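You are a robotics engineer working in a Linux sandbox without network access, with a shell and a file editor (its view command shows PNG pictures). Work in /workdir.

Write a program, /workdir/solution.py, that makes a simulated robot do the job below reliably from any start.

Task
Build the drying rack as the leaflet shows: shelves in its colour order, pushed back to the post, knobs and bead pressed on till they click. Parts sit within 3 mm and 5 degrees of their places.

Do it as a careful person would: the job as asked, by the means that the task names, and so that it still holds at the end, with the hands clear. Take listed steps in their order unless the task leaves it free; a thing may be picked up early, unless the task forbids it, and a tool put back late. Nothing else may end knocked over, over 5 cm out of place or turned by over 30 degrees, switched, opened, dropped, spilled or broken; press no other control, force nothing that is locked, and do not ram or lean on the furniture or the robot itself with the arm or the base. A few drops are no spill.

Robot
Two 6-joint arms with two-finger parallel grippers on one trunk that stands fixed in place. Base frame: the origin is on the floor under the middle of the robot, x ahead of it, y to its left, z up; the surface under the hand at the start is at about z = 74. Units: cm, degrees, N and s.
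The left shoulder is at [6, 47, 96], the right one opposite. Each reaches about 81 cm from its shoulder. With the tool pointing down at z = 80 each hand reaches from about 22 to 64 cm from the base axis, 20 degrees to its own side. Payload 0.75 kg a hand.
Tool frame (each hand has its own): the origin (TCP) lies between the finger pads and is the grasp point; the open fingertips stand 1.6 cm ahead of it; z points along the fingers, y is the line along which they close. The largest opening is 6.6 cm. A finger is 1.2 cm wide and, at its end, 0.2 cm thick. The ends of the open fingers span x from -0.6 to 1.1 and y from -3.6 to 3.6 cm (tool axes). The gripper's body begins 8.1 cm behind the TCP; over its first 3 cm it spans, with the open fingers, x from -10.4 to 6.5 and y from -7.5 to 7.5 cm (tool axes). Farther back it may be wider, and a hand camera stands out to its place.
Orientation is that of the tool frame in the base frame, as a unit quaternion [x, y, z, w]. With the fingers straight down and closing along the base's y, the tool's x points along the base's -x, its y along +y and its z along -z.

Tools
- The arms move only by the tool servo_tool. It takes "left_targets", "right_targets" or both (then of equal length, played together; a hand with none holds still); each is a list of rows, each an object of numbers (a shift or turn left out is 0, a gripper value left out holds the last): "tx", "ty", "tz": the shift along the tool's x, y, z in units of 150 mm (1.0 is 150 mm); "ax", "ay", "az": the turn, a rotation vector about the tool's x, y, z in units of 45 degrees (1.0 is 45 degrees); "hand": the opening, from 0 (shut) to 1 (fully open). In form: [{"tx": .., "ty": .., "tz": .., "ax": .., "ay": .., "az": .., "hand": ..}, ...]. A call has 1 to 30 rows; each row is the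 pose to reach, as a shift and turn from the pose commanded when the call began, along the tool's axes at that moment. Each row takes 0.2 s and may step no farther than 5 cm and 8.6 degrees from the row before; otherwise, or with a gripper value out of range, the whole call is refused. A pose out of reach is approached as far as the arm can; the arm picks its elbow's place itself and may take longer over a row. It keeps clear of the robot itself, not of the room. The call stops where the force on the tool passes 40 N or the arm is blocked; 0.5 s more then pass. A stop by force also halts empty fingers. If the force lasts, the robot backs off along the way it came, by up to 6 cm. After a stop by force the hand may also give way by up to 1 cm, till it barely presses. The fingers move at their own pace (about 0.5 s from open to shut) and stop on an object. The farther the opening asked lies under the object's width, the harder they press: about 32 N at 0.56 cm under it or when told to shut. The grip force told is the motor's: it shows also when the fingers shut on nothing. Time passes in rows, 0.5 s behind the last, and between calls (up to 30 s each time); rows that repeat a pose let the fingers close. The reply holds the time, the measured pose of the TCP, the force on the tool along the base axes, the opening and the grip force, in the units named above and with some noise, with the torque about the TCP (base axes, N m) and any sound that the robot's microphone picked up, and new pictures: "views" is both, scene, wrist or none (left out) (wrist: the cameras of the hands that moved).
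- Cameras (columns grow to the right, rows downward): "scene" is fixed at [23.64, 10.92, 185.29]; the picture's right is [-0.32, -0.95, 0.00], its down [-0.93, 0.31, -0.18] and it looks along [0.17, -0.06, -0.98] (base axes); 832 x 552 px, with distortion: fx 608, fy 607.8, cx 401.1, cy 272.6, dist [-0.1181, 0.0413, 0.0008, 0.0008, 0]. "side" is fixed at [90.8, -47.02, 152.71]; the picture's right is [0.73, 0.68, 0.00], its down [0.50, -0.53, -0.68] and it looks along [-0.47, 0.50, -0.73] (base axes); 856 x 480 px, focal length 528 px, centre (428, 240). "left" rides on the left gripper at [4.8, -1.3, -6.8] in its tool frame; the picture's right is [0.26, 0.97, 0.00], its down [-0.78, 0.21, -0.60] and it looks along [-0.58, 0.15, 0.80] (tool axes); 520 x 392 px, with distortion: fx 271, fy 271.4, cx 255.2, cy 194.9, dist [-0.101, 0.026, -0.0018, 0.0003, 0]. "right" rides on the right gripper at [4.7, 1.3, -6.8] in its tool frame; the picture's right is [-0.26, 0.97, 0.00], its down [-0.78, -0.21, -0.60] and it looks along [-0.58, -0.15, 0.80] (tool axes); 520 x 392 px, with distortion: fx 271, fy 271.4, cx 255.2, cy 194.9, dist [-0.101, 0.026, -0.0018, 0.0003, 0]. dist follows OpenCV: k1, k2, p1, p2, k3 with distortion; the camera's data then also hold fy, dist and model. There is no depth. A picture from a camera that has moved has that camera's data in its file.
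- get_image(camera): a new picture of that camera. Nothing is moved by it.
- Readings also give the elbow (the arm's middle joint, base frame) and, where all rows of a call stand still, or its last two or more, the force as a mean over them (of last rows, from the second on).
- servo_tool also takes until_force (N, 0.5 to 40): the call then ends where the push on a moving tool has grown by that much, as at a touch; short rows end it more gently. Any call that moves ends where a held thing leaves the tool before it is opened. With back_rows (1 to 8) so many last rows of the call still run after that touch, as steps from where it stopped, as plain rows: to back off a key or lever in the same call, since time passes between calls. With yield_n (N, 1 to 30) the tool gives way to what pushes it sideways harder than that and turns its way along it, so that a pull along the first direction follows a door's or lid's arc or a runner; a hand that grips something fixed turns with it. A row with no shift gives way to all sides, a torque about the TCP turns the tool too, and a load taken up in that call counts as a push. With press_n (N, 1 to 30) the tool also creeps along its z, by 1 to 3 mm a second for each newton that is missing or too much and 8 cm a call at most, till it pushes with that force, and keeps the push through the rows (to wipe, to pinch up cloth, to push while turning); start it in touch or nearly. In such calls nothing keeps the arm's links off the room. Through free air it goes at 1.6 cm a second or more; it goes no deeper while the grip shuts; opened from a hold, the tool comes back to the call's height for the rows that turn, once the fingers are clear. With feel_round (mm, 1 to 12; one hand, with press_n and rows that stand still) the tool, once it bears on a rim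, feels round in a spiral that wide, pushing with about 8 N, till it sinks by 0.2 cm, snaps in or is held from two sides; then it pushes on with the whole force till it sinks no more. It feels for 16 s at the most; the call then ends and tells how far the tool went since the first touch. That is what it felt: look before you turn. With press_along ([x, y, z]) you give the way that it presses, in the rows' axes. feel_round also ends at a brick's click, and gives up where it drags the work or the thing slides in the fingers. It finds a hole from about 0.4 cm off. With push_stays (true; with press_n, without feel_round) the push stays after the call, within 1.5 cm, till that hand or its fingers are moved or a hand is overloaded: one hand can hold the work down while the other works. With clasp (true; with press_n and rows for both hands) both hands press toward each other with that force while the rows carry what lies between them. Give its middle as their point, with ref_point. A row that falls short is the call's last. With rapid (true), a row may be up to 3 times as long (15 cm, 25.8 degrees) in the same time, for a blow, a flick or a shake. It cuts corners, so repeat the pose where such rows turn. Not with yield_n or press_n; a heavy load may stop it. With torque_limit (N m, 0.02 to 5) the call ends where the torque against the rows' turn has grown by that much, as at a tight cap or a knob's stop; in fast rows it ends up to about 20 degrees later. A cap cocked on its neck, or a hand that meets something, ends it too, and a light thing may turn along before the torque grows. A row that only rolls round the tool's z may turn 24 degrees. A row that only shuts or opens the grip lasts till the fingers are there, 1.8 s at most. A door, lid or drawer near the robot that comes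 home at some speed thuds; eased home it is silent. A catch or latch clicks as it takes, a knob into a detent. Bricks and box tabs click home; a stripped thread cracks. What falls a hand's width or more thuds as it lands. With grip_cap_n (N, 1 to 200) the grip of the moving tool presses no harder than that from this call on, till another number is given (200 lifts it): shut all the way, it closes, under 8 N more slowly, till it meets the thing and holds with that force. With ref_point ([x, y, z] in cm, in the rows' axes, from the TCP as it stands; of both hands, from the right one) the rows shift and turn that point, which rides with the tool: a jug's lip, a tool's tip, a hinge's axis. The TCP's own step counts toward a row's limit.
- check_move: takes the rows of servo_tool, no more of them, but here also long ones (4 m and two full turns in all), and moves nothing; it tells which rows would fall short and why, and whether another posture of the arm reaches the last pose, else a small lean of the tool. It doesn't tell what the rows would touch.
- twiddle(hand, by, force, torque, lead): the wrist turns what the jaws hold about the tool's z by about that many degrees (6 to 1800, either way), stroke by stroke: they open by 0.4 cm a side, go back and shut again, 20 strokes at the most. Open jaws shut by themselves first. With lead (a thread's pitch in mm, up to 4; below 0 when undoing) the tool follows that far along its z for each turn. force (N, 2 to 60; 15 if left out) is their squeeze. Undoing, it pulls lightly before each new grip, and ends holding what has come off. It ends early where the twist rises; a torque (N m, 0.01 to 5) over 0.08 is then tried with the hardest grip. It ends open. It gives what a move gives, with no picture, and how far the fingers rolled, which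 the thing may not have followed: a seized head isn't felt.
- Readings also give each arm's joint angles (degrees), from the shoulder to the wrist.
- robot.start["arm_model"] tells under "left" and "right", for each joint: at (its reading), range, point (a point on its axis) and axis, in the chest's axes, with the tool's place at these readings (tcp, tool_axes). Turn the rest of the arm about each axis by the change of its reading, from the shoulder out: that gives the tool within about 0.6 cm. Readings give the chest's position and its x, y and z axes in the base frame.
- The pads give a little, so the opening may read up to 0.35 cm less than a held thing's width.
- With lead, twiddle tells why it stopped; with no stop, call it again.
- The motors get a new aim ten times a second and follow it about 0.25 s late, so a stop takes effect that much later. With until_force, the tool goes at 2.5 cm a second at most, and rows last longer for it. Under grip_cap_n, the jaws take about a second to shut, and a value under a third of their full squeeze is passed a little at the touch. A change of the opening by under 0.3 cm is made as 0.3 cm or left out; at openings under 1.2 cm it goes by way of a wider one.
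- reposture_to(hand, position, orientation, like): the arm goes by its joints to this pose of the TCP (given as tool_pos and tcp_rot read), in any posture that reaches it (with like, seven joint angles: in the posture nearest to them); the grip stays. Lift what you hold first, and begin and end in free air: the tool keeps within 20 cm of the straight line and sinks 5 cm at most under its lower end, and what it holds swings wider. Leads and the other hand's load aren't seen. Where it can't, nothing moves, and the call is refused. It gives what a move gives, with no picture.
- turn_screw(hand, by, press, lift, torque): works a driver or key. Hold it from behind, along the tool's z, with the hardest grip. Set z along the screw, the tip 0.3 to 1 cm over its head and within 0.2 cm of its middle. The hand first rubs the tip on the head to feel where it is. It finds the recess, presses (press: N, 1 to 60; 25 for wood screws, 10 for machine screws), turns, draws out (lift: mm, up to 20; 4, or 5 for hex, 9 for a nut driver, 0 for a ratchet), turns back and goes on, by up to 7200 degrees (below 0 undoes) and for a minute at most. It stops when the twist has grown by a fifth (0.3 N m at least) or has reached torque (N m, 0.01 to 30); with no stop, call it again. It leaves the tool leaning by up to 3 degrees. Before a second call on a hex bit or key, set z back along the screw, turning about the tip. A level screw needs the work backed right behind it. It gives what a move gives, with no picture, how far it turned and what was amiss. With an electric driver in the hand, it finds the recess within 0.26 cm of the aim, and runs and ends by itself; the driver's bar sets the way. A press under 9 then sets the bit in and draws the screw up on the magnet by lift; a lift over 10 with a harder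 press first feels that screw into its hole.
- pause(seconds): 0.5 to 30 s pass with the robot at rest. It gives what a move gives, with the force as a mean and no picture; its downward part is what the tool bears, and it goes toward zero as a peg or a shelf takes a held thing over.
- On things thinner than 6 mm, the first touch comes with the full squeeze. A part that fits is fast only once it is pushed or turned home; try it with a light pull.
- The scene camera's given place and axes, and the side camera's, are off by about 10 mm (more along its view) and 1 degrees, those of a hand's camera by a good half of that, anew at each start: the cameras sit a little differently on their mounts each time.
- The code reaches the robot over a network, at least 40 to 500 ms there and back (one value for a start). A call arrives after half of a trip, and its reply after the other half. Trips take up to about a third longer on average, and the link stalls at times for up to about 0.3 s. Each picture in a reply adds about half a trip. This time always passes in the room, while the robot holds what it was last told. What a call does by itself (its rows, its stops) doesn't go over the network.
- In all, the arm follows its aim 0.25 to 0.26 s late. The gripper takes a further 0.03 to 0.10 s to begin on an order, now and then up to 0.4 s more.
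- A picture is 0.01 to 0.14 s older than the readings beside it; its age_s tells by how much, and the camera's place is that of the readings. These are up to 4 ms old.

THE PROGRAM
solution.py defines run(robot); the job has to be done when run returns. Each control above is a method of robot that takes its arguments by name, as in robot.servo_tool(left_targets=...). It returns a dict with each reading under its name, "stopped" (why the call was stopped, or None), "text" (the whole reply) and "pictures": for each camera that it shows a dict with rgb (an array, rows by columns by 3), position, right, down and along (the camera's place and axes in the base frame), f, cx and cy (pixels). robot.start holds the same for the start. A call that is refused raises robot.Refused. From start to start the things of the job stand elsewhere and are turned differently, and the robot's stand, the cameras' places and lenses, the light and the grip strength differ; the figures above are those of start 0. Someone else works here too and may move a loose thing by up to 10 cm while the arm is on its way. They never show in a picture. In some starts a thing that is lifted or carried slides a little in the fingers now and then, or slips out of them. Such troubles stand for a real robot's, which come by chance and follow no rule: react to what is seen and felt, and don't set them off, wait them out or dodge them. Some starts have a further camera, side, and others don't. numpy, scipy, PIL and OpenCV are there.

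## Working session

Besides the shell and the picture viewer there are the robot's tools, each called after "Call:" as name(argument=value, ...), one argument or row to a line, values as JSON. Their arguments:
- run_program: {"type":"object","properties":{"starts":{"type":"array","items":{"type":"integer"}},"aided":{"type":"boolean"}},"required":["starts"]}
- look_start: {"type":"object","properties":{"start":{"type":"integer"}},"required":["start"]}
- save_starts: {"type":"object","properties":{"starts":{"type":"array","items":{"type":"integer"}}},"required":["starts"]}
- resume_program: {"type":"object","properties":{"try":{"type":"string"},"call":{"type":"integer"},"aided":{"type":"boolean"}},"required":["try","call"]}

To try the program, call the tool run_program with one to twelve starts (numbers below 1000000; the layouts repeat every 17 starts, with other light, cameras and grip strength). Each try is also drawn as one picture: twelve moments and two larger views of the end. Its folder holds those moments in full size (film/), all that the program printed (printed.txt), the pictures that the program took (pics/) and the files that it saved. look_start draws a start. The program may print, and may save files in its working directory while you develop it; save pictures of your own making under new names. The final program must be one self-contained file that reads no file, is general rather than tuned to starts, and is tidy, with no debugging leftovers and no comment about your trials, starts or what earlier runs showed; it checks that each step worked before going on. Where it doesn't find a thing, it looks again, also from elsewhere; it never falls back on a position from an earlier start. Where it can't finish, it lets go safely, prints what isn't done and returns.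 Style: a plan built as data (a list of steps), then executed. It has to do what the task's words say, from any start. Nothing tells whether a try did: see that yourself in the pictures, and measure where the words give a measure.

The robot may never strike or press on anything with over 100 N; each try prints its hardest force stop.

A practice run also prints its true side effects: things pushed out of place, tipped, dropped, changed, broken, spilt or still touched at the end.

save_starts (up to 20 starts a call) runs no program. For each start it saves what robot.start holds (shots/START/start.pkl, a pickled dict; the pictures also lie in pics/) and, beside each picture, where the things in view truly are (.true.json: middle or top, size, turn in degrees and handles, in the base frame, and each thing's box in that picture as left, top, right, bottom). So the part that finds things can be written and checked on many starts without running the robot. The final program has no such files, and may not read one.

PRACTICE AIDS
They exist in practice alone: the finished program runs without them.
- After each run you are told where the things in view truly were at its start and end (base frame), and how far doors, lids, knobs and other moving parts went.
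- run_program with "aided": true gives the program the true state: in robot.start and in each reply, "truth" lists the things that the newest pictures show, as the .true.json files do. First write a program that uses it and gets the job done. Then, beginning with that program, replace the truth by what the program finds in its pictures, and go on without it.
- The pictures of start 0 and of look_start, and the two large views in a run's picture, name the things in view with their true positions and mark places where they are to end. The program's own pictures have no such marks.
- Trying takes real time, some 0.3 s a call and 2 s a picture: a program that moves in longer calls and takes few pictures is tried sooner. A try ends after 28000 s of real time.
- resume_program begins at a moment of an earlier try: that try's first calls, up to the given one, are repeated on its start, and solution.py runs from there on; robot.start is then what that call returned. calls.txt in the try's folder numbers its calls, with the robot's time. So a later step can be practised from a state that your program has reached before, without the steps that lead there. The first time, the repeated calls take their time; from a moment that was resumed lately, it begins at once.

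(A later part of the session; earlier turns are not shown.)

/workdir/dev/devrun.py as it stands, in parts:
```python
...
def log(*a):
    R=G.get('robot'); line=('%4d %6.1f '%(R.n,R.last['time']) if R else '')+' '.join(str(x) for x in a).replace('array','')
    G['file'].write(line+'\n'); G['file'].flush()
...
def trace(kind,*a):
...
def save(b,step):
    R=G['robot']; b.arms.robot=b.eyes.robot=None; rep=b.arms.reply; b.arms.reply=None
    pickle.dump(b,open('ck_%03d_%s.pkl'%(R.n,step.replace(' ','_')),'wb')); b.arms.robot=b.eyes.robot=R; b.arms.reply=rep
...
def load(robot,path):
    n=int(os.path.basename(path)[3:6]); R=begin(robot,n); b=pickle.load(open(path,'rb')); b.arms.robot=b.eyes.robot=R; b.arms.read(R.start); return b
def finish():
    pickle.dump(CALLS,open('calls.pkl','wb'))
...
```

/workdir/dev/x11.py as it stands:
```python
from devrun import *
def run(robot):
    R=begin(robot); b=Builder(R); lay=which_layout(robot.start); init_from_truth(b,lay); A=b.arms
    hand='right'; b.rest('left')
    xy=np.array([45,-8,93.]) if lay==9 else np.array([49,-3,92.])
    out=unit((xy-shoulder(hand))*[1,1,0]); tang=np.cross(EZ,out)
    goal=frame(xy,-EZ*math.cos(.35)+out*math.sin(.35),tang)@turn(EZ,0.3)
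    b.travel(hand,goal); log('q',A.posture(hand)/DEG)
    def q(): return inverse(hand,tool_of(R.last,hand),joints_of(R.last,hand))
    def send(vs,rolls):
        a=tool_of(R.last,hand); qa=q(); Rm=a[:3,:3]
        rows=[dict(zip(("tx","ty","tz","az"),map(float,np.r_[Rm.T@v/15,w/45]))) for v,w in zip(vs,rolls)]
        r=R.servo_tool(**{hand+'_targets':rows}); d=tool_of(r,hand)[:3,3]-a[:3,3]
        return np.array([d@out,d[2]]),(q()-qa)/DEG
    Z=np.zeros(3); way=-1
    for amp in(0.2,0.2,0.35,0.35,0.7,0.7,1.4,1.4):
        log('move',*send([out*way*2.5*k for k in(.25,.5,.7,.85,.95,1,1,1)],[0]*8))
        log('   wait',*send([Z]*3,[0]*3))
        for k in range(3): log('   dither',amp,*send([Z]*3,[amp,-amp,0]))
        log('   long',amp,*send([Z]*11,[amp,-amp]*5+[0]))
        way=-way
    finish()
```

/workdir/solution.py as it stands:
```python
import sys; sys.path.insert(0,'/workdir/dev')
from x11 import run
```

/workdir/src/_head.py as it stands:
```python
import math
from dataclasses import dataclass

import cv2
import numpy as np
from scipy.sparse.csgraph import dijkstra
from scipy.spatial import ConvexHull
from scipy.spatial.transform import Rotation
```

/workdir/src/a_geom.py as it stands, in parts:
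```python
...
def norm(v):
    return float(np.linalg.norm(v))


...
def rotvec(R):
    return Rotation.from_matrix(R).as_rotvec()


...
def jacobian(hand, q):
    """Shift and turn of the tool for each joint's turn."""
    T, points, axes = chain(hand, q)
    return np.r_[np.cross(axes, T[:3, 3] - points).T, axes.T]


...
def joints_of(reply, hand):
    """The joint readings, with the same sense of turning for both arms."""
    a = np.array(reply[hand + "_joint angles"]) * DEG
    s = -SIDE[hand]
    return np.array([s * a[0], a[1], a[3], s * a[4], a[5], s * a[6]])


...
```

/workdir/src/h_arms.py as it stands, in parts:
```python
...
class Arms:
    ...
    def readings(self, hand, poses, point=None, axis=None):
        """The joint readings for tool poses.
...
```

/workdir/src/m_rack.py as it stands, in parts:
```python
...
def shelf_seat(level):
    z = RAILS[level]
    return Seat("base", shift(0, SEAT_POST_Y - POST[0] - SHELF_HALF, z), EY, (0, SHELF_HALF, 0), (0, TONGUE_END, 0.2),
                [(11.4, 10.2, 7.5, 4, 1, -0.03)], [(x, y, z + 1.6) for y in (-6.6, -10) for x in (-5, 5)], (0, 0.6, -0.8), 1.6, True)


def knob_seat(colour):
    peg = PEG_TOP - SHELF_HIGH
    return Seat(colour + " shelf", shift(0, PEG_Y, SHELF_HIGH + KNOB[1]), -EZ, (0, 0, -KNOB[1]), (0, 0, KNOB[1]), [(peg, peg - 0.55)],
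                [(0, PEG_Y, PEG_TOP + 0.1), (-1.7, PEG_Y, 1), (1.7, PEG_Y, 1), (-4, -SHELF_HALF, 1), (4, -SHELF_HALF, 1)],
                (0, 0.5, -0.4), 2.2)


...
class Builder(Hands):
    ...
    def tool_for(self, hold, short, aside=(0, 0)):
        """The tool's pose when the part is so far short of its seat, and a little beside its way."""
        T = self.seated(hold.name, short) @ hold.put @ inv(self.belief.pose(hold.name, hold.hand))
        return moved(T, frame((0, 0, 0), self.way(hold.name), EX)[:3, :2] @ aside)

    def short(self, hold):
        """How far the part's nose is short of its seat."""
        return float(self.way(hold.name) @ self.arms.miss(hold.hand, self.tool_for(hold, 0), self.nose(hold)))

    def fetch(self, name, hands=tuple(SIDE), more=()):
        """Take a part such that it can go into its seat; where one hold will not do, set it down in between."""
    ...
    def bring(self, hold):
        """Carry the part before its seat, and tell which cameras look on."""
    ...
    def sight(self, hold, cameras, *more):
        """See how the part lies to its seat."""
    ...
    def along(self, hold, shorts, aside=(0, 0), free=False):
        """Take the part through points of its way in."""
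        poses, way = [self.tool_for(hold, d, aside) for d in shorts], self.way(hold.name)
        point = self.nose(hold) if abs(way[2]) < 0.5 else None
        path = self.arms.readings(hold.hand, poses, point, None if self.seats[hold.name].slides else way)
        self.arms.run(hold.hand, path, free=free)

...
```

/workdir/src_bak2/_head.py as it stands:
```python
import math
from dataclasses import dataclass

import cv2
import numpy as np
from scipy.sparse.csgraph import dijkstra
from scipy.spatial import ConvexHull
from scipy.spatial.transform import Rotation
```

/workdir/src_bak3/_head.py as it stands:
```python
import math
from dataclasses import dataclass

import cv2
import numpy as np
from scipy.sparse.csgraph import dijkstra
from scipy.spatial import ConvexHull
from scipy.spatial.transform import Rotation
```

```bash
cd /workdir; cat src/m_rack.py; cat dev/x5.py dev/devrun.py
```

```text
# ---------------------------------------------------------- building the rack

FACING = -90 * DEG
BRINK = 0.55
STROKE = 1.1 * np.array([1, 1, 0.75, 0.55, 0.35, 0.16, 0])
PECKS = [(0, 0)] * 3 + [(r * math.cos(a), r * math.sin(a)) for r in (0.11, 0.2) for a in np.array([0, 2, 4, 1, 3, 5]) * np.pi / 3]
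NUDGED = {"base": spread((0.03, 0.03, 0.005), (0.03, 0.03, 0.15)), "yoke": spread((0.2, 0.02, 0.02), 0.1),
          "rod": spread((0.1, 0.02, 0.02), 0.1), "shelf": spread((0.03, 0.1, 0.03), (0.5, 0.1, 0.3))}


@dataclass
class Seat:
    """Where a part belongs: its pose on its parent, and the way along which its nose goes in.

    Each of the gates lists distances short of the seat: where the nose has to find an opening, and where
    it is then checked on its way on. The other hand's camera looks at the sights, along the sight way.
    If the part ends short, it is pushed at its tail. What slides is held up, with its nose down.
    """
    parent: str
    pose: np.ndarray
    way: np.ndarray
    nose: tuple
    tail: tuple
    gates: list
    sights: list
    sight_way: tuple
    standoff: float = 3.0
    slides: bool = False

    def before(self, short):
        """The part's pose on its parent so far short of the seat."""
        T = moved(self.pose, -self.way * short)
        if self.slides and short > 0:
            nose = shift(*self.nose)
            T = moved(T, EZ * min(0.55, short * 0.5)) @ nose @ turn(EX, -min(6.0, short) * DEG) @ inv(nose)
        return T

    def shorts(self):
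        first = self.gates[0][0]
        return [0, first / 3, first / 1.5, first, first + self.standoff]


def panel_seat(side):
    x = side * SLOT_X
    return Seat("base", shift(x, SEAT_Y, 0), -EZ, (0, 0, -TENON), (0, 0, EAR_TOP), [(TENON, TENON - 0.6, -0.1)],
                [(x, -3.8, 0), (x, 2.2, 0), (x, -6.3, 3), (x, 4.7, 3), (x, -6.3, 9), (0, -7.6, 0)], (side * 0.7, 0.7, -0.6))


def shelf_seat(level):
    z = RAILS[level]
    return Seat("base", shift(0, SEAT_POST_Y - POST[0] - SHELF_HALF, z), EY, (0, SHELF_HALF, 0), (0, TONGUE_END, 0.2),
                [(11.4, 10.2, 7.5, 4, 1, -0.03)], [(x, y, z + 1.6) for y in (-6.6, -10) for x in (-5, 5)], (0, 0.6, -0.8), 1.6, True)


def knob_seat(colour):
    peg = PEG_TOP - SHELF_HIGH
    return Seat(colour + " shelf", shift(0, PEG_Y, SHELF_HIGH + KNOB[1]), -EZ, (0, 0, -KNOB[1]), (0, 0, KNOB[1]), [(peg, peg - 0.55)],
                [(0, PEG_Y, PEG_TOP + 0.1), (-1.7, PEG_Y, 1), (1.7, PEG_Y, 1), (-4, -SHELF_HALF, 1), (4, -SHELF_HALF, 1)],
                (0, 0.5, -0.4), 2.2)


SEAT_Y, SEAT_POST_Y = SLOT_Y - 0.08, POST_Y - 0.1
ROD_HIGH = EAR_HOLE - PANEL_TOP - PLATE
EARS = np.array([(x, y, EAR_TOP) for y in (-1.7, 1.7) for x in (-SLOT_X, SLOT_X)])
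SEATS = {
    "left panel": panel_seat(-1),
    "right panel": panel_seat(1),
    "post": Seat("base", shift(0, SEAT_POST_Y, -POST_DEPTH), -EZ, (0, 0, 0), (0, 0, POST[1]), [(POST_DEPTH, POST_DEPTH - 0.6, 0)],
                 [(0, POST_Y, 0), (0, POST_Y, 3), (0, POST_Y, 7)], (0, 1, -0.6)),
    "yoke": Seat("base", shift(0, SEAT_Y, PANEL_TOP + PLATE), -EZ, (0, 0, -PLATE), (0, 0, PLATE),
                 [(EAR_TOP - PANEL_TOP, 4.3, 3.2, 0)],
                 [*EARS + [0, SLOT_Y, -1.5], *[(x, -3.4, EAR_TOP + 1.2) for x in (-8, 0, 8)]], (0.3, 1, -0.35)),
    "rod": Seat("yoke", frame((-SLOT_X - PLATE, 0, ROD_HIGH), EX, EZ), EX, (0, 0, ROD_LENGTH), (0, 0, -ROD_HEAD),
                [(ROD_LENGTH, 14.1, 13.1, 8.5, 4.0), (ROD_LENGTH - 2 * SLOT_X, 1.9, 0.8)],
                [*[(x, -0.5, ROD_HIGH) for x in (-8.6, -10, -13, 0, 4)], *EARS - EZ * PANEL_TOP, (-8, -2.6, 0), (8, -2.6, 0)],
                (0.1, 0.9, -0.4), 2.5),
    "bead": Seat("rod", shift(z=ROD_LENGTH - ROD_TIP + BEAD[1]), -EZ, (0, 0, -BEAD[1]), (0, 0, BEAD[1]), [(ROD_TIP, ROD_TIP - 0.5)],
                 [(0, 0, ROD_LENGTH + z) for z in (0.3, 1.5, -3)], (0.3, 0.9, -0.3), 2.5),
}
BETWEEN_HANDS = Boxes.of((-5, 5, -12, 12, EAR_TOP + 2, 45))


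class Builder(Hands):
    """The steps of the leaflet."""

    def __init__(self, robot):
        super().__init__(robot)
        self.seats, self.colours = dict(SEATS), COLOURS

    # The base

    def base_room(self, places):
        """How clear the base is of everything else on the table at each (x, y, yaw)."""
        others = self.fixed[1:] + [self.boxes(n) for n in self.things() if n != "base"]
        return KINDS["base"].boxes.at([self.base_at(p) for p in places]).room(Boxes.join(others))

    @staticmethod
    def base_at(place):
        return flat(place[0], place[1], TABLE + BASE[2], place[2])

    def in_rack(self, name, short=0.0):
        """The pose that a part is to have on the base."""
        return np.eye(4) if name == "base" else self.in_rack(self.seats[name].parent) @ self.seats[name].before(short)

    def effort(self, base, limit):
        """How hard it is to build the rack on a base at this pose, reckoned up to a limit."""
        total = 0.0
        for name in ("post", "yoke", "right panel", "left panel", "rod", *[colour + " shelf" for colour in self.colours]):
            order = list(self.seats)
            done = ["base"] + order[:order.index(name)]
            rack = [KINDS[other].boxes.at(base @ self.in_rack(other)) for other in done]
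            path = [base @ self.in_rack(name, d) for d in self.seats[name].shorts()[::2]]
            putting = self.options(name, path, more=rack, without=done)
            taking = self.options(name, lifted(self.belief.pose(name)), more=rack, without=done) if putting else {}
            ways = [taking[key][0] + putting[key][0] for key in taking if key in putting]
            if taking and name != "post" and "panel" not in name:
                ways.append(AWKWARD + sum(min(cost for cost, _ in found.values()) for found in (taking, putting)))
            total += min(ways, default=4 * AWKWARD)
            if total > limit:
                break
        return total

    def site(self):
        """Where the rack is best built, with its front toward the robot."""
        places = np.array([(x, y, FACING + a * DEG) for x in np.arange(42, 55, 1.5) for y in np.arange(-18, 18.1, 1.5)
                           for a in range(-32, 33, 8)])
        places = places[self.base_room(places) > 1.0]
        if not len(places):
            raise Trouble("there is no room for the base")
        x, y, yaw = places.T
        costs = ((x - 44) / 5) ** 2 + ((y - 1) / 8) ** 2 + ((yaw - FACING) / (25 * DEG)) ** 2
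        best = (np.inf, None)
        for index in np.argsort(costs)[:150]:
            if costs[index] < best[0]:
                best = min(best, (costs[index] + self.effort(self.base_at(places[index]), best[0] - costs[index]), index))
        trace("note", "site cost %.1f" % best[0])
        return places[best[1]]

    def base_path(self, site):
        """Poses along which the base can slide and turn to the site."""
        T = self.belief.pose("base")
        start = np.r_[T[:2, 3], site[2] + wrap(yaw_of(T) - site[2])]
        middle = np.mean([self.belief.pose(hand + " board")[1, 3] for hand in SIDE])
        nodes = [start, site] + [np.array([x, middle + dy, yaw]) for x in np.arange(39, 55, 3.0)
                                 for dy in (-1.5, 0, 1.5) for yaw in (start[2], site[2])]
        least = min(0.7, self.base_room([start])[0] - 0.1)

        def length(a, b):
            return norm((a - b) * [1, 1, 9]) + 0.5 + max(0, a[0] + b[0] - 88) * abs(a[2] - b[2])

        def between(a, b):
            count = int(norm((a - b) * [1, 1, 14]) / 1.2) + 1
            return [a + (b - a) * (k + 1) / count for k in range(count)]

        for need in (max(least, 0.7), least, least - 0.5):
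            path = shortest_path([[length(a, b) for a in nodes] for b in nodes],
                                 lambda i, j: self.base_room(between(nodes[i], nodes[j])).min() >= need)
            if path:
                return [self.base_at(p) for i, j in zip(path, path[1:]) for p in between(nodes[i], nodes[j])]
        raise Trouble("there is no room to turn the base")

    def square_base(self):
        """Slide the base, by one of its slots, to where the rack is to stand."""
        site = self.site()
        trace("note", "site %s" % site)
        for _ in range(7):
            now = self.belief.pose("base")
            cm, angle = gap(now, self.base_at(site))
            if cm < 0.9 and angle < 4 * DEG:
                return
            path, best = self.base_path(site), None
            for hand in SIDE:
                space = self.space(hand, 3.0, without=["base"], alone=True)
                for grip in KINDS["base"].grips:
                    tools = np.array([now] + path) @ grip.tool
                    postures, good = line_postures(hand, np.stack([backed(tools, HOVER), tools], 1).reshape(-1, 4, 4))
                    good = np.logical_and.accumulate(good & (space.room(postures) > 0))
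                    count = good.sum() // 2 - 1
                    if count > 0:
                        worth = 10 * count / len(path) - grip.cost - 0.3 * strain(postures[good]).max()
                        if best is None or worth > best[0]:
                            best = worth, count, Hold("base", hand, grip, np.eye(4), np.eye(4))
            if best is None:
                raise Trouble("no hand can move the base")
            _, count, hold = best
            trace("note", "drag %s %d/%d cost %.2f" % (hold.hand, count, len(path), hold.grip.cost))
            self.drag(hold, path[:count])
        raise Trouble("the base did not come to its site")

    def drag(self, hold, path):
        hand = hold.hand
        self.make_way(hand, [T @ hold.grip.tool for T in path[::4] + path[-1:]])
        self.take(hold)
        poses = [moved(T @ inv(self.belief.local["base"]), EZ * 0.1) for T in path]
        self.arms.run(hand, self.arms.readings(hand, poses), free=False)
        self.arms.line(hand, poses[-1], free=False)
        self.let_go(hold)
        self.belief.loosen("base", spread(0.6, (2, 2, 8)))
        self.belief.assume(None, "base", path[-1], FLAT)
        self.arms.grip(hand, OPEN)
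        if not self.eyes.look(hand, "base"):
            raise Missing("base")

    # Parts that go into a seat

    def seated(self, name, short=0.0):
        """The part's pose in the room when it is so far short of its seat."""
        seat = self.seats[name]
        return self.belief.pose(seat.parent) @ seat.before(short)

    def way(self, name):
        seat = self.seats[name]
        return self.belief.pose(seat.parent)[:3, :3] @ seat.way

    def nose(self, hold):
        """The part's nose in the tool's frame."""
        return apply(self.belief.pose(hold.name, hold.hand) @ inv(hold.put), self.seats[hold.name].nose)

    def tool_for(self, hold, short, aside=(0, 0)):
        """The tool's pose when the part is so far short of its seat, and a little beside its way."""
        T = self.seated(hold.name, short) @ hold.put @ inv(self.belief.pose(hold.name, hold.hand))
        return moved(T, frame((0, 0, 0), self.way(hold.name), EX)[:3, :2] @ aside)

    def short(self, hold):
        """How far the part's nose is short of its seat."""
        return float(self.way(hold.name) @ self.arms.miss(hold.hand, self.tool_for(hold, 0), self.nose(hold)))

    def fetch(self, name, hands=tuple(SIDE), more=()):
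        """Take a part such that it can go into its seat; where one hold will not do, set it down in between."""
        for _ in range(4):
            hold, spot = self.choose(name, [self.seated(name, d) for d in self.seats[name].shorts()], hands, more)
            self.take(hold)
            self.lift(hold)
            if spot is None:
                return hold
            self.set_down(hold, spot)
        raise Trouble("the %s cannot be taken as it has to be" % name)

    def bring(self, hold):
        """Carry the part before its seat, and tell which cameras look on."""
        name, hand, seat = hold.name, hold.hand, self.seats[hold.name]
        poses, cameras = [self.tool_for(hold, d) for d in seat.shorts()], [hand]
        parent, opening = self.belief.pose(seat.parent), self.arms.opening[hand]
        sweep = self.sweep(hand, poses + [backed(poses[0], HOVER), moved(poses[-1], EZ * 5)], opening + SPARE)
        loads = KINDS[name].boxes.at([T @ self.belief.local[name] for T in poses])
        way = self.belief.pose("base")[:3, :3] @ seat.sight_way
        if self.watch(OTHER[hand], apply(parent, seat.sights), 19, way, [sweep, loads], [self.sweep(hand, poses[3:4], opening)]):
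            cameras.append(OTHER[hand])
        else:
            self.make_way(hand, poses)
        if seat.slides:
            above = moved(poses[-1], EZ * max(0.0, PLATFORM + 3 - self.seated(name)[2, 3]))
            self.travel(hand, moved(above, -self.way(name) * 1.5))
            self.sight(hold, [hand], "base")
            self.arms.line(hand, moved(self.tool_for(hold, seat.shorts()[-1]), EZ * 1.5), 1.5)
        else:
            self.travel(hand, poses[-1])
        self.sight(hold, cameras, "base")
        return cameras

    def marks(self, name, *more):
        """The things that show where a part's seat is; they may have been nudged."""
        marks = list(dict.fromkeys([*more, self.seats[name].parent]))
        for mark in marks:
            self.belief.loosen(mark, NUDGED[mark.split()[-1]])
        return marks

    def sight(self, hold, cameras, *more):
        """See how the part lies to its seat."""
        name = hold.name
        marks = self.marks(name, *more)
        self.belief.loosen(name, self.eyes.in_fingers(name, spread((0.015, 0.005, 0.015), (0.1, 0.3, 0.1))))
        seen = set().union(*[self.eyes.look(camera, *marks, name) for camera in cameras])
        trace("nose", self, hold)
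        if name not in seen:
            raise Trouble("the %s cannot be seen in the fingers" % name)

    def along(self, hold, shorts, aside=(0, 0), free=False):
        """Take the part through points of its way in."""
        poses, way = [self.tool_for(hold, d, aside) for d in shorts], self.way(hold.name)
        point = self.nose(hold) if abs(way[2]) < 0.5 else None
        path = self.arms.readings(hold.hand, poses, point, None if self.seats[hold.name].slides else way)
        self.arms.run(hold.hand, path, free=free)

    def aim(self, hold, gate, aside, cameras):
        """Draw the nose back and bring it to the brink of an opening, until it is seen to stand before it."""
        for _ in range(3):
            back = np.arange(self.short(hold), gate + BRINK + STROKE[0], 0.7)[1:]
            self.along(hold, np.r_[back, gate + BRINK + STROKE], aside, free=True)
            self.sight(hold, cameras)
            miss = self.arms.miss(hold.hand, self.tool_for(hold, self.short(hold), aside), self.nose(hold))
            if norm(miss) < 0.22 and self.short(hold) > gate + 0.1:
                break

    def advance(self, hold, gate, short, aside, cameras):
        """Take the part on along its way in; False if something holds it up."""
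        for extra in (0, 0.12, 0.25):
            before = self.short(hold)
            self.along(hold, np.linspace(before, short - extra, 6 if before - short < 1.5 else 9)[1:], aside)
            trace("nose", self, hold)
            now = self.short(hold)
            if now < short + 0.25 or abs(now - gate) < 0.12 or (extra and before - now < 0.1):
                break
        if self.short(hold) < short + 0.3:
            self.sight(hold, cameras)
        return self.short(hold) < short + 0.3

    def insert(self, hold, cameras):
        """Take the part in by sight; where its nose meets a rim, it is drawn back and tried a little aside."""
        for gate, *stops in self.seats[hold.name].gates:
            for aside in PECKS:
                trace("note", "peck %s %.1f %s" % (hold.name, gate, np.array(aside)))
                self.aim(hold, gate, aside, cameras)
                if all(self.advance(hold, gate, short, aside, cameras) for short in stops):
                    break
            else:
                raise Trouble("the %s does not go in" % hold.name)

    def leave(self, hold, cameras):
        """Let go of a part in its seat, and see how it sits."""
        name = hold.name
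        self.let_go(hold, self.seats[name].parent)
        self.belief.local[name] = self.belief.local[name] @ inv(hold.put)
        self.inspect(name, cameras)

    def inspect(self, name, cameras):
        """See how a part sits, and tell how far it is short of its seat."""
        seat = self.seats[name]
        marks = self.marks(name)
        self.belief.loosen(name, spread(0.03 + 0.3 * np.abs(seat.way), 0.5))
        for camera in cameras:
            self.eyes.look(camera, *marks, name)
        trace("seat", name, offset(seat.pose, self.belief.local[name]))

    def lack(self, name):
        """How far a part that has been let go is short of its seat."""
        seat = self.seats[name]
        return float(seat.way @ (seat.pose - self.belief.local[name])[:3, 3])

    def push_home(self, name, left=0.0):
        """Push a part on with the fingertips until it is no more than a little short of its seat."""
        seat = self.seats[name]
        for extra in (0, 0.2, 0.5, 0.9):
            if self.lack(name) < 0.15 + left:
                return
            depth = self.lack(name) - left
            hand = self.poke(name, seat.tail, self.way(name), depth + extra)
            self.belief.local[name] = moved(self.belief.local[name], seat.way * depth)
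            self.inspect(name, [hand])
        if self.lack(name) > 0.28:
            raise Trouble("the %s does not go home" % name)

    def fit(self, name):
        """Take a part and put it into its seat."""
        hold = self.fetch(name)
        cameras = self.bring(hold)
        self.insert(hold, cameras)
        self.leave(hold, cameras)
        self.push_home(name, 0.1)

    # Parts that click on

    def press(self, pushes, hold):
        """Press harder and harder, until there is a click.

        pushes gives for each hand a point of its tool, the way in which that presses, and whether it is to stay put.
        """
        arms = self.arms
        goals = {hand: arms.tool(hand) for hand in pushes}
        trims = {hand: np.zeros(6) for hand in pushes}
        aims = {hand: self.belief.joints[hand] for hand in pushes}
        clicked = False
        for newtons in (2, 4, 6, 8, 10, 12, 14, 16, 18.5, 21, 23.5, 26, 28):
            paths = {}
            for hand, (point, way, stays) in pushes.items():
                if not stays:
                    goals[hand] = moved(goals[hand], -way * (way @ arms.miss(hand, goals[hand], point)))
                trims[hand] += 0.7 * offset(arms.tool(hand), goals[hand])
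                aim = arms.pressing(hand, nudge(goals[hand], trims[hand]), point, way * newtons)
                paths[hand], aims[hand] = list(np.linspace(aims[hand], aim, 4)[1:]), aim
            reply = arms.play(paths, free=False)
            trace("press", self, hold, newtons, goals, pushes)
            clicked = any(sound in str(reply.get("heard", "")) for sound in ("snap", "click"))
            if clicked:
                break
        arms.play({hand: list(np.linspace(aims[hand], self.belief.joints[hand], 7)[1:]) for hand in pushes}, free=False)
        return clicked

    def fit_bead(self):
        """Press the bead onto the rod, whose head the left hand holds against it."""
        apart = [BETWEEN_HANDS.at(self.belief.pose("base"))]
        hold = self.fetch("bead", ["right"], apart)
        cameras = self.bring(hold)
        self.aim(hold, ROD_TIP, (0, 0), cameras)
        ways = self.options("rod", [self.belief.pose("rod")], ["left"], apart)
        if not ways:
            raise Trouble("the left hand cannot hold the rod")
        key = min(ways, key=lambda key: ways[key][0])
        backing = Hold("rod", "left", KINDS["rod"].grips[key[1]], ways[key][1], np.eye(4))
        self.take(backing)
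        self.insert(hold, ["right"])
        way = self.way("bead")
        self.press({"right": (self.nose(hold), way, False), "left": (self.belief.local["rod"][:3, 3], -way, True)}, hold)
        self.leave(hold, ["right"])
        self.leave(backing, ["left"])
        self.push_home("rod", 0.1)

    def fit_knob(self, name):
        hold = self.fetch(name)
        cameras = self.bring(hold)
        self.insert(hold, cameras)
        self.press({hold.hand: (self.nose(hold), self.way(name), False)}, hold)
        self.sight(hold, cameras)
        self.leave(hold, cameras)
        self.inspect(self.seats[name].parent, cameras)
        self.push_home(self.seats[name].parent)
from devrun import *
def plan(b):
    for i,c in enumerate(COLOURS): b.seats[c+' shelf']=shelf_seat(i); b.seats[c+' knob']=knob_seat(c)
    def survey():
        for h in SIDE: b.rest(h)
        b.eyes.look('scene',*b.things())
        for h in SIDE:
            T=b.belief.pose('base'); P=apply(T,KINDS['base'].shape.corners[::3])
            if b.watch(h,P,26): b.eyes.look(h,'base',h+' board')
            b.rest(h)
    P=[('survey',survey),('base',b.square_base)]+[(n,lambda n=n:b.fit(n)) for n in('left panel','right panel','post','yoke','rod')]+[('bead',b.fit_bead)]
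    for c in COLOURS: P+=[(c+' shelf',lambda c=c:b.fit(c+' shelf')),(c+' knob',lambda c=c:b.fit_knob(c+' knob'))]
    return P
def run(robot):
    R=begin(robot); b=Builder(R); init_from_truth(b,which_layout(robot.start))
    steps(b,plan(b))
"""Development harness: tracing, truth start, checkpoints."""
import lib
from lib import *
import traceback
class Counted:
    def __init__(s,robot,n=0): s.robot=robot; s.n=n; s.start=robot.start; s.Refused=robot.Refused; s.last=robot.start; s.truth={}
    def __getattr__(s,k):
        f=getattr(s.robot,k)
        def g(**kw):
            r=f(**kw); s.n+=1
            if 'time' in r: s.last=r
            extra={a:b for a,b in r.items() if not a.startswith(('left_','right_','chest','time','text','pictures','truth','stopped','taken','stops so','left joints','right joints'))}
            if extra or r['stopped']: log('   !',k,r['stopped'],extra)
            CALLS.append((s.n,k,kw,{a:b for a,b in r.items() if a not in('pictures','text')}))
            return r
        return g
CALLS=[]; G={}
def log(*a):
    R=G.get('robot'); line=('%4d %6.1f '%(R.n,R.last['time']) if R else '')+' '.join(str(x) for x in a).replace('array','')
    G['file'].write(line+'\n'); G['file'].flush()
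U=np.array([1,1,1,57.3,57.3,57.3])
def trace(kind,*a):
    if kind=='see':
        cam,name,view,m,prior,sur=a
        log('  see',cam,name,'sup %.2f n %d far %.0f sur %.0f'%(m.support,len(m.points),norm(m.points.mean(0)),sur),offset(prior,m.pose)*U)
        if G.get('view') is not view: G['view']=view; G['im']=cv2.resize(view.rgb[...,::-1],None,fx=2,fy=2,interpolation=cv2.INTER_CUBIC)
        for u,v in (view.project(m.points)+0.5)*2-0.5: cv2.circle(G['im'],(int(round(u)),int(round(v))),1,(0,255,0) if m.support>=lib.SURE else (255,0,255),-1)
        os.makedirs('ov',exist_ok=True); cv2.imwrite('ov/%03d_%s.jpg'%(G['robot'].n,cam),G['im'])
    elif kind=='nose':
        b,h=a; seat=b.seats[h.name]; P=b.belief.pose(h.name,seat.parent)@inv(h.put); sh=b.short(h); S=seat.before(sh)
        log('  nose %5.2f'%sh,apply(P,seat.nose)-apply(S,seat.nose),offset(S,P)[3:]/DEG,b.arms.reply[h.hand+'_contact_force'],'base',b.belief.pose('base')[:3,3],rotvec(b.belief.pose('base')[:3,:3]@rot(EZ*np.pi/2))/DEG)
    elif kind=='press':
        b,h,N,goals,pushes=a
        log('  press',N,'short %.2f'%b.short(h),*[(hand,offset(goals[hand],b.arms.tool(hand))*U,b.arms.reply[hand+'_contact_force']) for hand in goals])
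    elif kind=='seat': log('  seat',a[0],a[1]*U)
    else: log(' ',kind,*a)
lib.trace=trace
def start_truth(layout):
    th={}
    for f in glob.glob(f'/workdir/shots/{layout}/pics/*.true.json'):
        for t in json.load(open(f))['things']: th[t['name'],tuple(t['centre'])]=t
    return list(th.values())
def which_layout(start):
    b=[t for t in start['truth'] if t['name']=='rack base'][0]['centre']
    return min(range(17),key=lambda s:norm(np.array([t for t in start_truth(s) if t['name']=='rack base'][0]['centre'])-b))
def colour_of(layout,t):
    st=pickle.load(open(f'/workdir/shots/{layout}/start.pkl','rb')); best=None
    for cam in('scene','side'):
        p=st['pictures'][cam]; v=View(p)
        for tt in json.load(open(f'/workdir/shots/{layout}/pics/000_{cam}.true.json'))['things']:
            if tt['name']==t['name'] and tt['centre']==t['centre'] and 'box' in tt:
                x0,y0,x1,y1=tt['box']; px=v.rgb[max(y0,0):y1,max(x0,0):x1].reshape(-1,3).astype(float); r,g,b=px.T; s=px.sum(1)+30
                sc={'blue':((b-r)/s>0.2)&(b>g*1.2)&(g>r),'green':((g-r)/s>0.15)&(g>b*1.2),'yellow':((g-b)/s>0.24)&(r>g),'red':((r-g)/s>0.3)}
                for c,m in sc.items():
                    if (c in('blue','yellow'))==(t['centre'][1]>np.mean([u['centre'][1] for u in start_truth(layout) if u['name']=='side panel'])) and len(m) and (best is None or m.mean()>best[0]): best=(m.mean(),c)
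    return best[1] if best else '?'
def true_poses(layout):
    out={}; T=start_truth(layout); pans=sorted([t for t in T if t['name']=='side panel'],key=lambda t:-t['centre'][1])
    for t,nm,sg in zip(pans,('left','right'),(1,-1)):
        yaw=(t['yaw']-(0 if sg>0 else 180))*DEG; P=flat(*t['centre'][:2],74.6+TENON,yaw)@shift(-0.4*sg,0,0); out[nm+' panel']=P
        out[nm+' board']=moved(P@shift(12.5*sg,-10,0),EZ*(74-P[2,3]))
    for t in T:
        n=t['name']; c=np.array(t['centre']); yaw=t.get('yaw',0)*DEG
        if n=='rack base': out['base']=flat(c[0],c[1],76,yaw)
        if n=='stop post': out['post']=flat(c[0],c[1],74.6,0)
        if n=='yoke': out['yoke']=flat(c[0],c[1],76.03,yaw)
        if n=='handle rod': out['rod']=frame(c,out['left board'][:3,0],EZ)@shift(z=-6.42)
        if n=='end bead': out['bead']=frame(c,out['right board'][:3,0],EZ)
        if n=='slatted shelf': out[colour_of(layout,t)+' shelf']=flat(c[0],c[1],c[2]-0.89,yaw)@shift(0,2.28,0)
        if n=='shelf knob': out[colour_of(layout,t)+' knob']=flat(*c,0)@turn(EX,(t['tilt'] if t['tilt']>60 else 0)*DEG)
    for kind in(' shelf',' knob'):
        if '?'+kind in out: out[[c+kind for c in COLOURS if c+kind not in out][0]]=out.pop('?'+kind)
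    return out
def init_from_truth(b,layout):
    for n,T in true_poses(layout).items():
        b.belief.put(n,T,spread((0.15,0.15,0.05),(0.3,0.3,1.0)) if 'shelf' not in n and 'knob' not in n else spread(0.2,(3,3,1)))
def save(b,step):
    R=G['robot']; b.arms.robot=b.eyes.robot=None; rep=b.arms.reply; b.arms.reply=None
    pickle.dump(b,open('ck_%03d_%s.pkl'%(R.n,step.replace(' ','_')),'wb')); b.arms.robot=b.eyes.robot=R; b.arms.reply=rep
def begin(robot,n=0):
    G['file']=open('log.txt','w'); G['robot']=Counted(robot,n); return G['robot']
def load(robot,path):
    n=int(os.path.basename(path)[3:6]); R=begin(robot,n); b=pickle.load(open(path,'rb')); b.arms.robot=b.eyes.robot=R; b.arms.read(R.start); return b
def finish():
    pickle.dump(CALLS,open('calls.pkl','wb'))
def steps(b,plan):
    try:
        for name,f in plan:
            save(b,name); log('STEP',name)
            for attempt in range(3):
                try: f(); break
                except Trouble as e:
                    log('TROUBLE',e)
                    if b.holds or attempt==2: raise
    except Exception as e:
        log(traceback.format_exc()); print('failed',name,repr(e))
    finish()
```

```bash
cd /workdir; cat dev/lib.py dev/ed.py; cat >> dev/devrun.py <<'E'
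def find_ck(start):
    """The newest checkpoint that was saved at the moment this resumed try begins."""
    best=None
    for f in sorted(glob.glob('/workdir/runs/*/ck_*.pkl')):
        d=os.path.dirname(f); n=int(os.path.basename(f)[3:6])
        if not os.path.exists(d+'/log.txt'): continue
        if d not in G: G[d]={int(l[:4]):float(l[5:12]) for l in open(d+'/log.txt') if l[:4].strip().isdigit() and ' STEP ' in l}
        if abs(G[d].get(n,-9)-start['time'])<3.0:
            b=pickle.load(open(f,'rb'))
            e=sum(norm(b.belief.joints[h]-joints_of(start,h)) for h in SIDE)+abs(G[d][n]-start['time'])*0.001
            if best is None or e<=best[0]+1e-9: best=e,f
    return best[1]
def resume(robot):
    f=find_ck(robot.start); b=load(robot,f); log('from',f)
    b.seats=dict(SEATS)
    for i,c in enumerate(COLOURS): b.seats[c+' shelf']=shelf_seat(i); b.seats[c+' knob']=knob_seat(c)
    return b,os.path.basename(f)[7:-4].replace('_',' ')
E
grep -n "STEP post" -A28 runs/021_start15/log.txt | cut -c1-170; sed -n 1,5p runs/021_start15/calls.txt | cut -c1-200; ls runs/021_start15
```

```text
import glob,os
_here='/workdir/src'
for _f in ['_head.py']+sorted(os.path.basename(f) for f in glob.glob(_here+'/[a-y]_*.py')):
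    exec(compile(open(_here+'/'+_f).read(),_here+'/'+_f,'exec'),globals())
import pickle,json,sys,time
np.set_printoptions(precision=2,suppress=True,linewidth=200)
def sub(p,*pairs):
    p='/workdir/src/'+p; s=open(p).read()
    for a,b in pairs:
        assert a in s,(p,a); s=s.replace(a,b)
    open(p,'w').write(s)
def between(p,a,b,new):
    p='/workdir/src/'+p; s=open(p).read(); i=s.index(a); j=s.index(b,i) if b else len(s)
    open(p,'w').write(s[:i]+new+s[j:])
166: 122  197.8 STEP post
167- 122  197.8   note choice post left cost 4.5 grip 23 stops 2
168- 124  203.6   see left post sup 0.83 n 107 far 16 sur 1 [ 0.08 -0.01  0.06  0.09  0.02  0.  ]
169- 127  207.7   miss take [-0.04  0.08 -0.02]
170- 128  208.7   note grip post 1.06 for 1.19, force 32.7
171- 130  210.5   see left post sup 0.89 n 112 far 12 sur 1 [-0.01 -0.02  0.04  0.18  0.03  0.02]
172- 133  218.3   see left base sup 0.58 n 619 far 18 sur 2 [ 0.18  0.02  0.09 -0.04  0.38  0.19]
173- 133  218.3   see left post sup 0.87 n 112 far 12 sur 6 [ 0.05  0.05  0.21 -0.32  0.13  0.29]
174- 133  218.3   nose  4.60 [ 0.13  0.08 -0.  ] [ 0.29 -0.15  0.  ] [-11.4, 10.6, -2.8] base [44.06 -0.44 75.89] [-0.54  0.13 -3.02]
175- 133  218.3   note peck post 1.8 [0 0]
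176- 135  221.2   see left base sup 0.64 n 559 far 18 sur 3 [-0.01 -0.02  0.03  0.42  0.07  0.16]
177- 135  221.2   see left post sup 0.85 n 112 far 12 sur 2 [ 0.04  0.01  0.11 -0.11  0.11  0.2 ]
178- 135  221.2   nose  2.38 [ 0.11  0.14 -0.  ] [ 0.17 -0.27 -0.15] [13.0, -13.0, 1.4] base [44.05 -0.44 75.88] [-0.5   0.13 -3.04]
179- 136  223.3   nose  1.89 [ 0.23  0.21 -0.  ] [ 0.4  -0.48  0.42] [12.9, -11.8, 3.0] base [44.05 -0.44 75.88] [-0.5   0.13 -3.04]
180- 136  223.3   note peck post 1.8 [0 0]
181- 138  226.4   see left base sup 0.63 n 560 far 18 sur 2 [-0.01  0.01  0.04  0.35 -0.03  0.15]
182- 138  226.4   see left post sup 0.86 n 111 far 12 sur 1 [-0.03 -0.03 -0.01  0.17 -0.01 -0.06]
183- 138  226.4   nose  2.45 [ 0.1   0.02 -0.  ] [ 0.07 -0.47  0.28] [15.2, -13.1, 0.3] base [44.06 -0.46 75.88] [-0.48  0.12 -3.09]
184- 139  228.9   nose  1.89 [ 0.2  0.3 -0. ] [ 0.7  -0.55  0.18] [12.7, -11.9, 2.9] base [44.06 -0.46 75.88] [-0.48  0.12 -3.09]
185- 139  228.9   note peck post 1.8 [0 0]
186- 141  231.9   see left base sup 0.62 n 584 far 18 sur 0 [ 0.01 -0.02 -0.    0.17  0.02  0.07]
187- 141  231.9   see left post sup 0.86 n 112 far 12 sur 0 [ 0.   -0.01 -0.01  0.07  0.03  0.03]
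188- 141  231.9   nose  3.19 [0.19 0.21 0.  ] [ 0.25 -0.48  0.56] [11.7, -10.4, 1.4] base [44.06 -0.46 75.88] [-0.47  0.12 -3.1 ]
189- 143  235.0   see left base sup 0.65 n 557 far 18 sur 1 [-0.01 -0.01  0.01  0.31 -0.    0.13]
190- 143  235.0   see left post sup 0.84 n 112 far 12 sur 0 [ 0.02 -0.02 -0.03  0.16  0.07  0.08]
191- 143  235.0   nose  2.53 [ 0.07  0.1  -0.  ] [ 0.27 -0.34  0.32] [14.9, -13.2, 1.0] base [44.06 -0.46 75.88] [-0.45  0.12 -3.14]
192- 144  237.7   nose  1.87 [ 0.43  0.2  -0.  ] [ 0.52 -0.69 -0.05] [12.7, -10.4, 0.8] base [44.06 -0.46 75.88] [-0.45  0.12 -3.14]
193- 144  237.7   note peck post 1.8 [0.11 0.  ]
194- 146  240.7   see left base sup 0.63 n 561 far 18 sur 1 [ 0.   -0.02  0.01  0.25 -0.06  0.08]
1 3.4 s servo_tool
2 5.5 s servo_tool
3 5.6 s get_image
4 9.6 s servo_tool
5 9.7 s get_image
calls.pkl
calls.txt
ck_000_survey.pkl
ck_009_base.pkl
ck_023_left_panel.pkl
ck_077_right_panel.pkl
ck_122_post.pkl
film
film.png
log.txt
ov
pics
printed.txt
solution.py
```

```bash
cd /workdir; cat > dev/y1.py <<'E'
from devrun import *
def spiral(radius=0.33,pitch=0.16,step=0.11,phase=0.0):
    pts=[]; a=1.5
    while pitch*a/(2*np.pi)<radius:
        r=pitch*a/(2*np.pi); pts.append((r*math.cos(a+phase),r*math.sin(a+phase))); a+=min(1.2,step/r)
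    return pts
def rub(b,hold,gate,path,N):
    arms,hand,way,nose=b.arms,hold.hand,b.way(hold.name),b.nose(hold)
    poses=[b.tool_for(hold,gate,a) for a in path]
    qs=arms.readings(hand,poses,nose,way)
    f=way*N; extra=jacobian(hand,qs[0]).T@np.r_[f,np.cross(poses[0][:3,:3]@nose,f)]/STIFFNESS
    arms.run(hand,[q+extra for q in qs],free=False)
def run(robot):
    b,step=resume(robot); name='post'
    try:
        hold=b.fetch(name); cams=b.bring(hold); save(b,'brought'); log('STEP brought'); gate=1.8
        log('joints',b.belief.joints[hold.hand]/DEG,b.belief.local[name][:3,3],rotvec(b.belief.local[name][:3,:3])/DEG)
        for trial in range(6):
            N=(2,3,1.2)[trial%3]
            log('TRIAL',trial,N)
            b.aim(hold,gate,(0,0),cams)
            b.along(hold,np.linspace(b.short(hold),gate-0.1,4)[1:]); trace('nose',b,hold)
            g=min(b.short(hold),gate+0.1)
            if g>gate-0.2:
                rub(b,hold,g,[(0,0)]*2,N); trace('nose',b,hold)
                pts=spiral(phase=trial)
                for part in np.array_split(np.array(pts),3):
                    if b.short(hold)<gate-0.15: break
                    rub(b,hold,g,part,N); trace('nose',b,hold)
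            b.sight(hold,cams)
            if b.short(hold)<gate-0.1:
                b.along(hold,np.linspace(b.short(hold),gate-0.8,4)[1:]); trace('nose',b,hold)
            log('RESULT',trial,N,'%.2f'%b.short(hold))
    except Exception: log(traceback.format_exc())
    finish()
E
sed -i 's/from x11 import run/from y1 import run/' solution.py; cat solution.py
```

```text
import sys; sys.path.insert(0,'/workdir/dev')
from y1 import run
```

Call:
resume_program(
  try="021_start15",
  call=122,
  aided=true,
)

```text
start 15: the program ran to its end; ended at 314 s after 67 calls; force stops 0; side effects: dry post is still touched; picture: runs/025_start15/film.png
truly, at the start (base frame, cm): rack base middle [49.6, -3.4, 75.0], turned -90.0 degrees; side panel middle [49.0, 38.1, 85.4], turned -90.0 degrees; side panel middle [49.0, -44.1, 85.4], turned 90.0 degrees; stop post middle [45.5, 14.5, 82.1], turned -90.0 degrees; yoke middle [51.8, -30.0, 76.0], turned -90.0 degrees; handle rod middle [52.1, 22.9, 76.1], turned 0.0 degrees; slatted shelf middle [32.2, 18.7, 75.5], turned -90.0 degrees; slatted shelf middle [32.2, -39.3, 75.5], turned -90.0 degrees; slatted shelf middle [31.0, 40.8, 75.5], turned 169.0 degrees; slatted shelf middle [32.2, -24.7, 75.5], turned -90.0 degrees; end bead middle [45.1, -20.5, 75.7], turned -180.0 degrees; shelf knob middle [46.1, 18.3, 75.5], turned 0.0 degrees; shelf knob middle [34.8, -13.0, 74.9], turned -35.0 degrees; shelf knob middle [58.1, 26.2, 74.9], turned 79.0 degrees; shelf knob middle [45.0, -36.0, 75.5], turned 90.0 degrees; rack board middle [39.0, 26.0, 75.1], turned -90.0 degrees
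truly, at the end (base frame, cm): rack base middle [44.2, -0.3, 75.0], turned -93.0 degrees; side panel middle [43.7, 5.4, 85.1], turned -93.0 degrees; side panel middle [43.1, -6.0, 85.1], turned 87.0 degrees; stop post middle [49.2, 0.2, 83.5], turned -132.0 degrees; yoke middle [51.8, -30.0, 76.0], turned -90.0 degrees; handle rod middle [52.1, 22.9, 76.1], turned 0.0 degrees; slatted shelf middle [32.2, 18.7, 75.5], turned -90.0 degrees; slatted shelf middle [32.2, -39.3, 75.5], turned -90.0 degrees; slatted shelf middle [31.0, 40.8, 75.5], turned 169.0 degrees; slatted shelf middle [32.2, -24.7, 75.5], turned -90.0 degrees; end bead middle [45.1, -20.5, 75.7], turned -180.0 degrees; shelf knob middle [46.1, 18.3, 75.5], turned 1.0 degrees; shelf knob middle [34.8, -13.0, 74.9], turned -35.0 degrees; shelf knob middle [58.1, 26.2, 74.9], turned 79.0 degrees; shelf knob middle [45.0, -36.0, 75.5], turned 90.0 degrees; leaflet middle [77.3, -7.4, 87.3], turned -95.0 degrees
```

```bash
cd /workdir; grep -v " see " runs/025_start15/log.txt | sed 's/ base \[.*//' | cut -c1-150
```

```text
 122  198.6 from /workdir/runs/021_start15/ck_122_post.pkl
 122  198.6   note choice post left cost 4.5 grip 23 stops 2
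 127  207.0   miss take [-0.06  0.03  0.05]
 128  208.0   note grip post 1.06 for 1.19, force 33.1
 133  217.6   nose  4.47 [0.3  0.04 0.  ] [ 0.15 -0.59  0.01] [5.0, -3.1, 3.4]
 133  217.6 STEP brought
 133  217.6 joints [-42.57  53.95  29.19 -15.97  76.65  36.87] [ 5.95  0.14 14.44] [ -60.44 -146.09   13.26]
 133  217.6 TRIAL 0 2
 135  220.4   nose  2.52 [ 0.24 -0.    0.  ] [ 0.06 -0.35  0.06] [13.5, -12.5, 1.4]
 137  223.5   nose  2.54 [0.15 0.32 0.  ] [ 0.46 -0.6  -0.05] [14.3, -13.6, 1.1]
 139  226.6   nose  2.46 [0.08 0.07 0.  ] [ 0.15 -0.55  0.21] [14.8, -13.1, 1.2]
 140  228.8   nose  2.60 [0.19 0.13 0.  ] [ 0.37 -0.56 -0.06] [10.7, -9.4, 2.4]
 141  230.2   nose  1.83 [0.02 0.12 0.  ] [-0.01 -0.3   0.84] [6.7, -5.4, 10.9]
 142  232.5   nose  1.83 [-0.05  0.05 -0.  ] [-0.09 -0.07  0.68] [4.3, -3.1, 8.0]
 143  234.9   nose  1.84 [ 0.1  -0.25  0.  ] [ 0.05 -0.03 -0.05] [13.5, -13.0, 1.9]
 144  237.3   nose  1.80 [-0.1  -0.07 -0.  ] [-0.25 -0.31  0.36] [5.2, -5.2, 9.9]
 145  237.3   nose  1.85 [ 0.02 -0.23 -0.  ] [-0.81 -0.76  0.33] [5.2, -5.2, 9.9]
 145  237.3 RESULT 0 2 1.85
 145  237.3 TRIAL 1 3
 147  240.5   nose  2.32 [ 0.11 -0.23  0.  ] [-0.51 -0.38  0.  ] [10.4, -9.7, 0.1]
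 149  243.7   nose  2.44 [ 0.01  0.04 -0.  ] [ 0.12 -0.48  0.24] [15.2, -13.5, 1.3]
 150  245.8   nose  2.73 [0.05 0.07 0.  ] [ 0.37 -0.44  0.07] [2.4, -1.4, -1.5]
 151  247.2   nose  1.80 [0.16 0.02 0.  ] [ 0.1  -0.35  1.39] [-1.7, 2.3, 10.0]
 152  249.8   nose  1.79 [0.07 0.02 0.  ] [-0.2   0.15  0.09] [-11.6, 11.1, 2.6]
 153  252.3   nose  1.80 [-0.16 -0.22  0.  ] [ 0.2   0.06 -0.24] [14.8, -13.8, 2.2]
 154  254.5   nose  1.74 [0.05 0.07 0.  ] [-0.46 -0.01 -0.13] [-12.8, 11.0, 3.1]
 155  254.5   nose  1.84 [ 0.22 -0.01  0.  ] [-0.62 -0.73 -0.09] [-12.8, 11.0, 3.1]
 155  254.5 RESULT 1 3 1.84
 155  254.5 TRIAL 2 1.2
 157  258.1   nose  2.39 [-0.05 -0.04 -0.  ] [-0.16 -0.37  0.11] [15.0, -13.9, 0.0]
 158  260.2   nose  2.27 [ 0.13  0.01 -0.  ] [ 0.17 -0.34  0.01] [10.7, -11.1, 1.3]
 159  261.7   nose  1.80 [ 0.21 -0.04 -0.  ] [-0.05 -0.38  0.28] [3.0, -4.2, 8.2]
 160  264.5   nose  1.75 [ 0.1   0.04 -0.  ] [-0.06  0.15  0.  ] [13.7, -12.5, 1.3]
 161  266.9   nose  1.76 [-0.29 -0.17  0.  ] [-0.12  0.23 -0.22] [-11.9, 10.3, 0.6]
 162  268.9   nose  1.67 [ 0.21  0.2  -0.  ] [-0.21  0.16  0.02] [-10.6, 9.4, -0.3]
 163  268.9   nose  1.77 [0.06 0.12 0.  ] [-0.43  0.56  0.05] [-10.6, 9.4, -0.3]
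 163  268.9 RESULT 2 1.2 1.77
 163  268.9 TRIAL 3 2
 165  272.4   nose  2.45 [-0.11 -0.2  -0.  ] [-0.33  0.29 -0.12] [14.2, -13.5, 1.1]
 167  275.5   nose  2.42 [-0.09 -0.03 -0.  ] [ 0.13  0.2  -0.07] [14.5, -13.5, 1.0]
 168  277.7   nose  1.78 [ 0.02 -0.03  0.  ] [ 0.08 -0.08 -0.19] [13.6, -13.4, 1.5]
 169  279.1   nose  1.75 [ 0.3   0.06 -0.  ] [ 0.15 -0.49  0.21] [9.6, -8.4, 11.4]
 170  281.3   nose  1.71 [0.2  0.04 0.  ] [ 0.1  -0.18  0.23] [-1.7, 1.7, 2.3]
 171  283.8   nose  1.66 [ 0.24  0.19 -0.  ] [ 0.04 -0.53  0.78] [5.8, -5.4, 11.2]
 172  286.0   nose  1.68 [0.04 0.09 0.  ] [ 0.18  0.28 -0.05] [13.8, -12.0, 2.3]
 173  286.0   nose  1.77 [-0.03 -0.   -0.  ] [0.05 0.47 0.05] [13.8, -12.0, 2.3]
 173  286.0 RESULT 3 2 1.77
 173  286.0 TRIAL 4 3
 175  289.6   nose  2.40 [-0.07 -0.07  0.  ] [-0.26  0.22 -0.07] [14.1, -13.7, 0.5]
 176  291.4   nose  1.81 [ 0.08  0.05 -0.  ] [ 0.16 -0.1  -0.05] [14.7, -13.8, 2.4]
 177  292.8   nose  1.79 [ 0.1   0.06 -0.  ] [ 0.22 -0.17  0.11] [-6.1, 4.4, 5.8]
 178  295.0   nose  1.80 [ 0.14 -0.11 -0.  ] [ 0.11 -0.08 -0.65] [-9.2, 6.7, 2.7]
 179  297.6   nose  1.73 [ 0.2   0.13 -0.  ] [-0.21  0.02  0.08] [-11.7, 9.6, 2.1]
 180  299.9   nose  1.75 [ 0.08 -0.15 -0.  ] [ 0.3   0.11 -0.03] [13.7, -12.9, 2.7]
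 181  299.9   nose  1.83 [ 0.04 -0.14 -0.  ] [0.38 0.22 0.03] [13.7, -12.9, 2.7]
 181  299.9 RESULT 4 3 1.83
 181  299.9 TRIAL 5 1.2
 183  303.2   nose  2.83 [-0.03  0.19 -0.  ] [ 0.4  -0.05  0.13] [3.6, -2.7, -2.0]
 184  305.4   nose  1.84 [0.03 0.04 0.  ] [ 0.25 -0.11  0.27] [13.8, -12.1, 1.0]
 185  306.8   nose  1.82 [-0.02  0.   -0.  ] [ 0.1  -0.05  0.58] [-5.7, 4.8, 3.6]
 186  309.0   nose  1.83 [-0.04  0.01 -0.  ] [ 0.07 -0.05 -0.08] [-10.9, 9.5, -0.3]
 187  311.4   nose  1.80 [0.18 0.19 0.  ] [ 0.04 -0.04  0.1 ] [14.7, -12.5, 1.7]
 188  313.5   nose  1.82 [-0.17 -0.38 -0.  ] [-0.2   0.03 -0.08] [7.8, -6.5, -0.4]
 189  313.5   nose  1.87 [-0.13 -0.42 -0.  ] [-0.4  -0.08 -0.22] [7.8, -6.5, -0.4]
 189  313.5 RESULT 5 1.2 1.87
```

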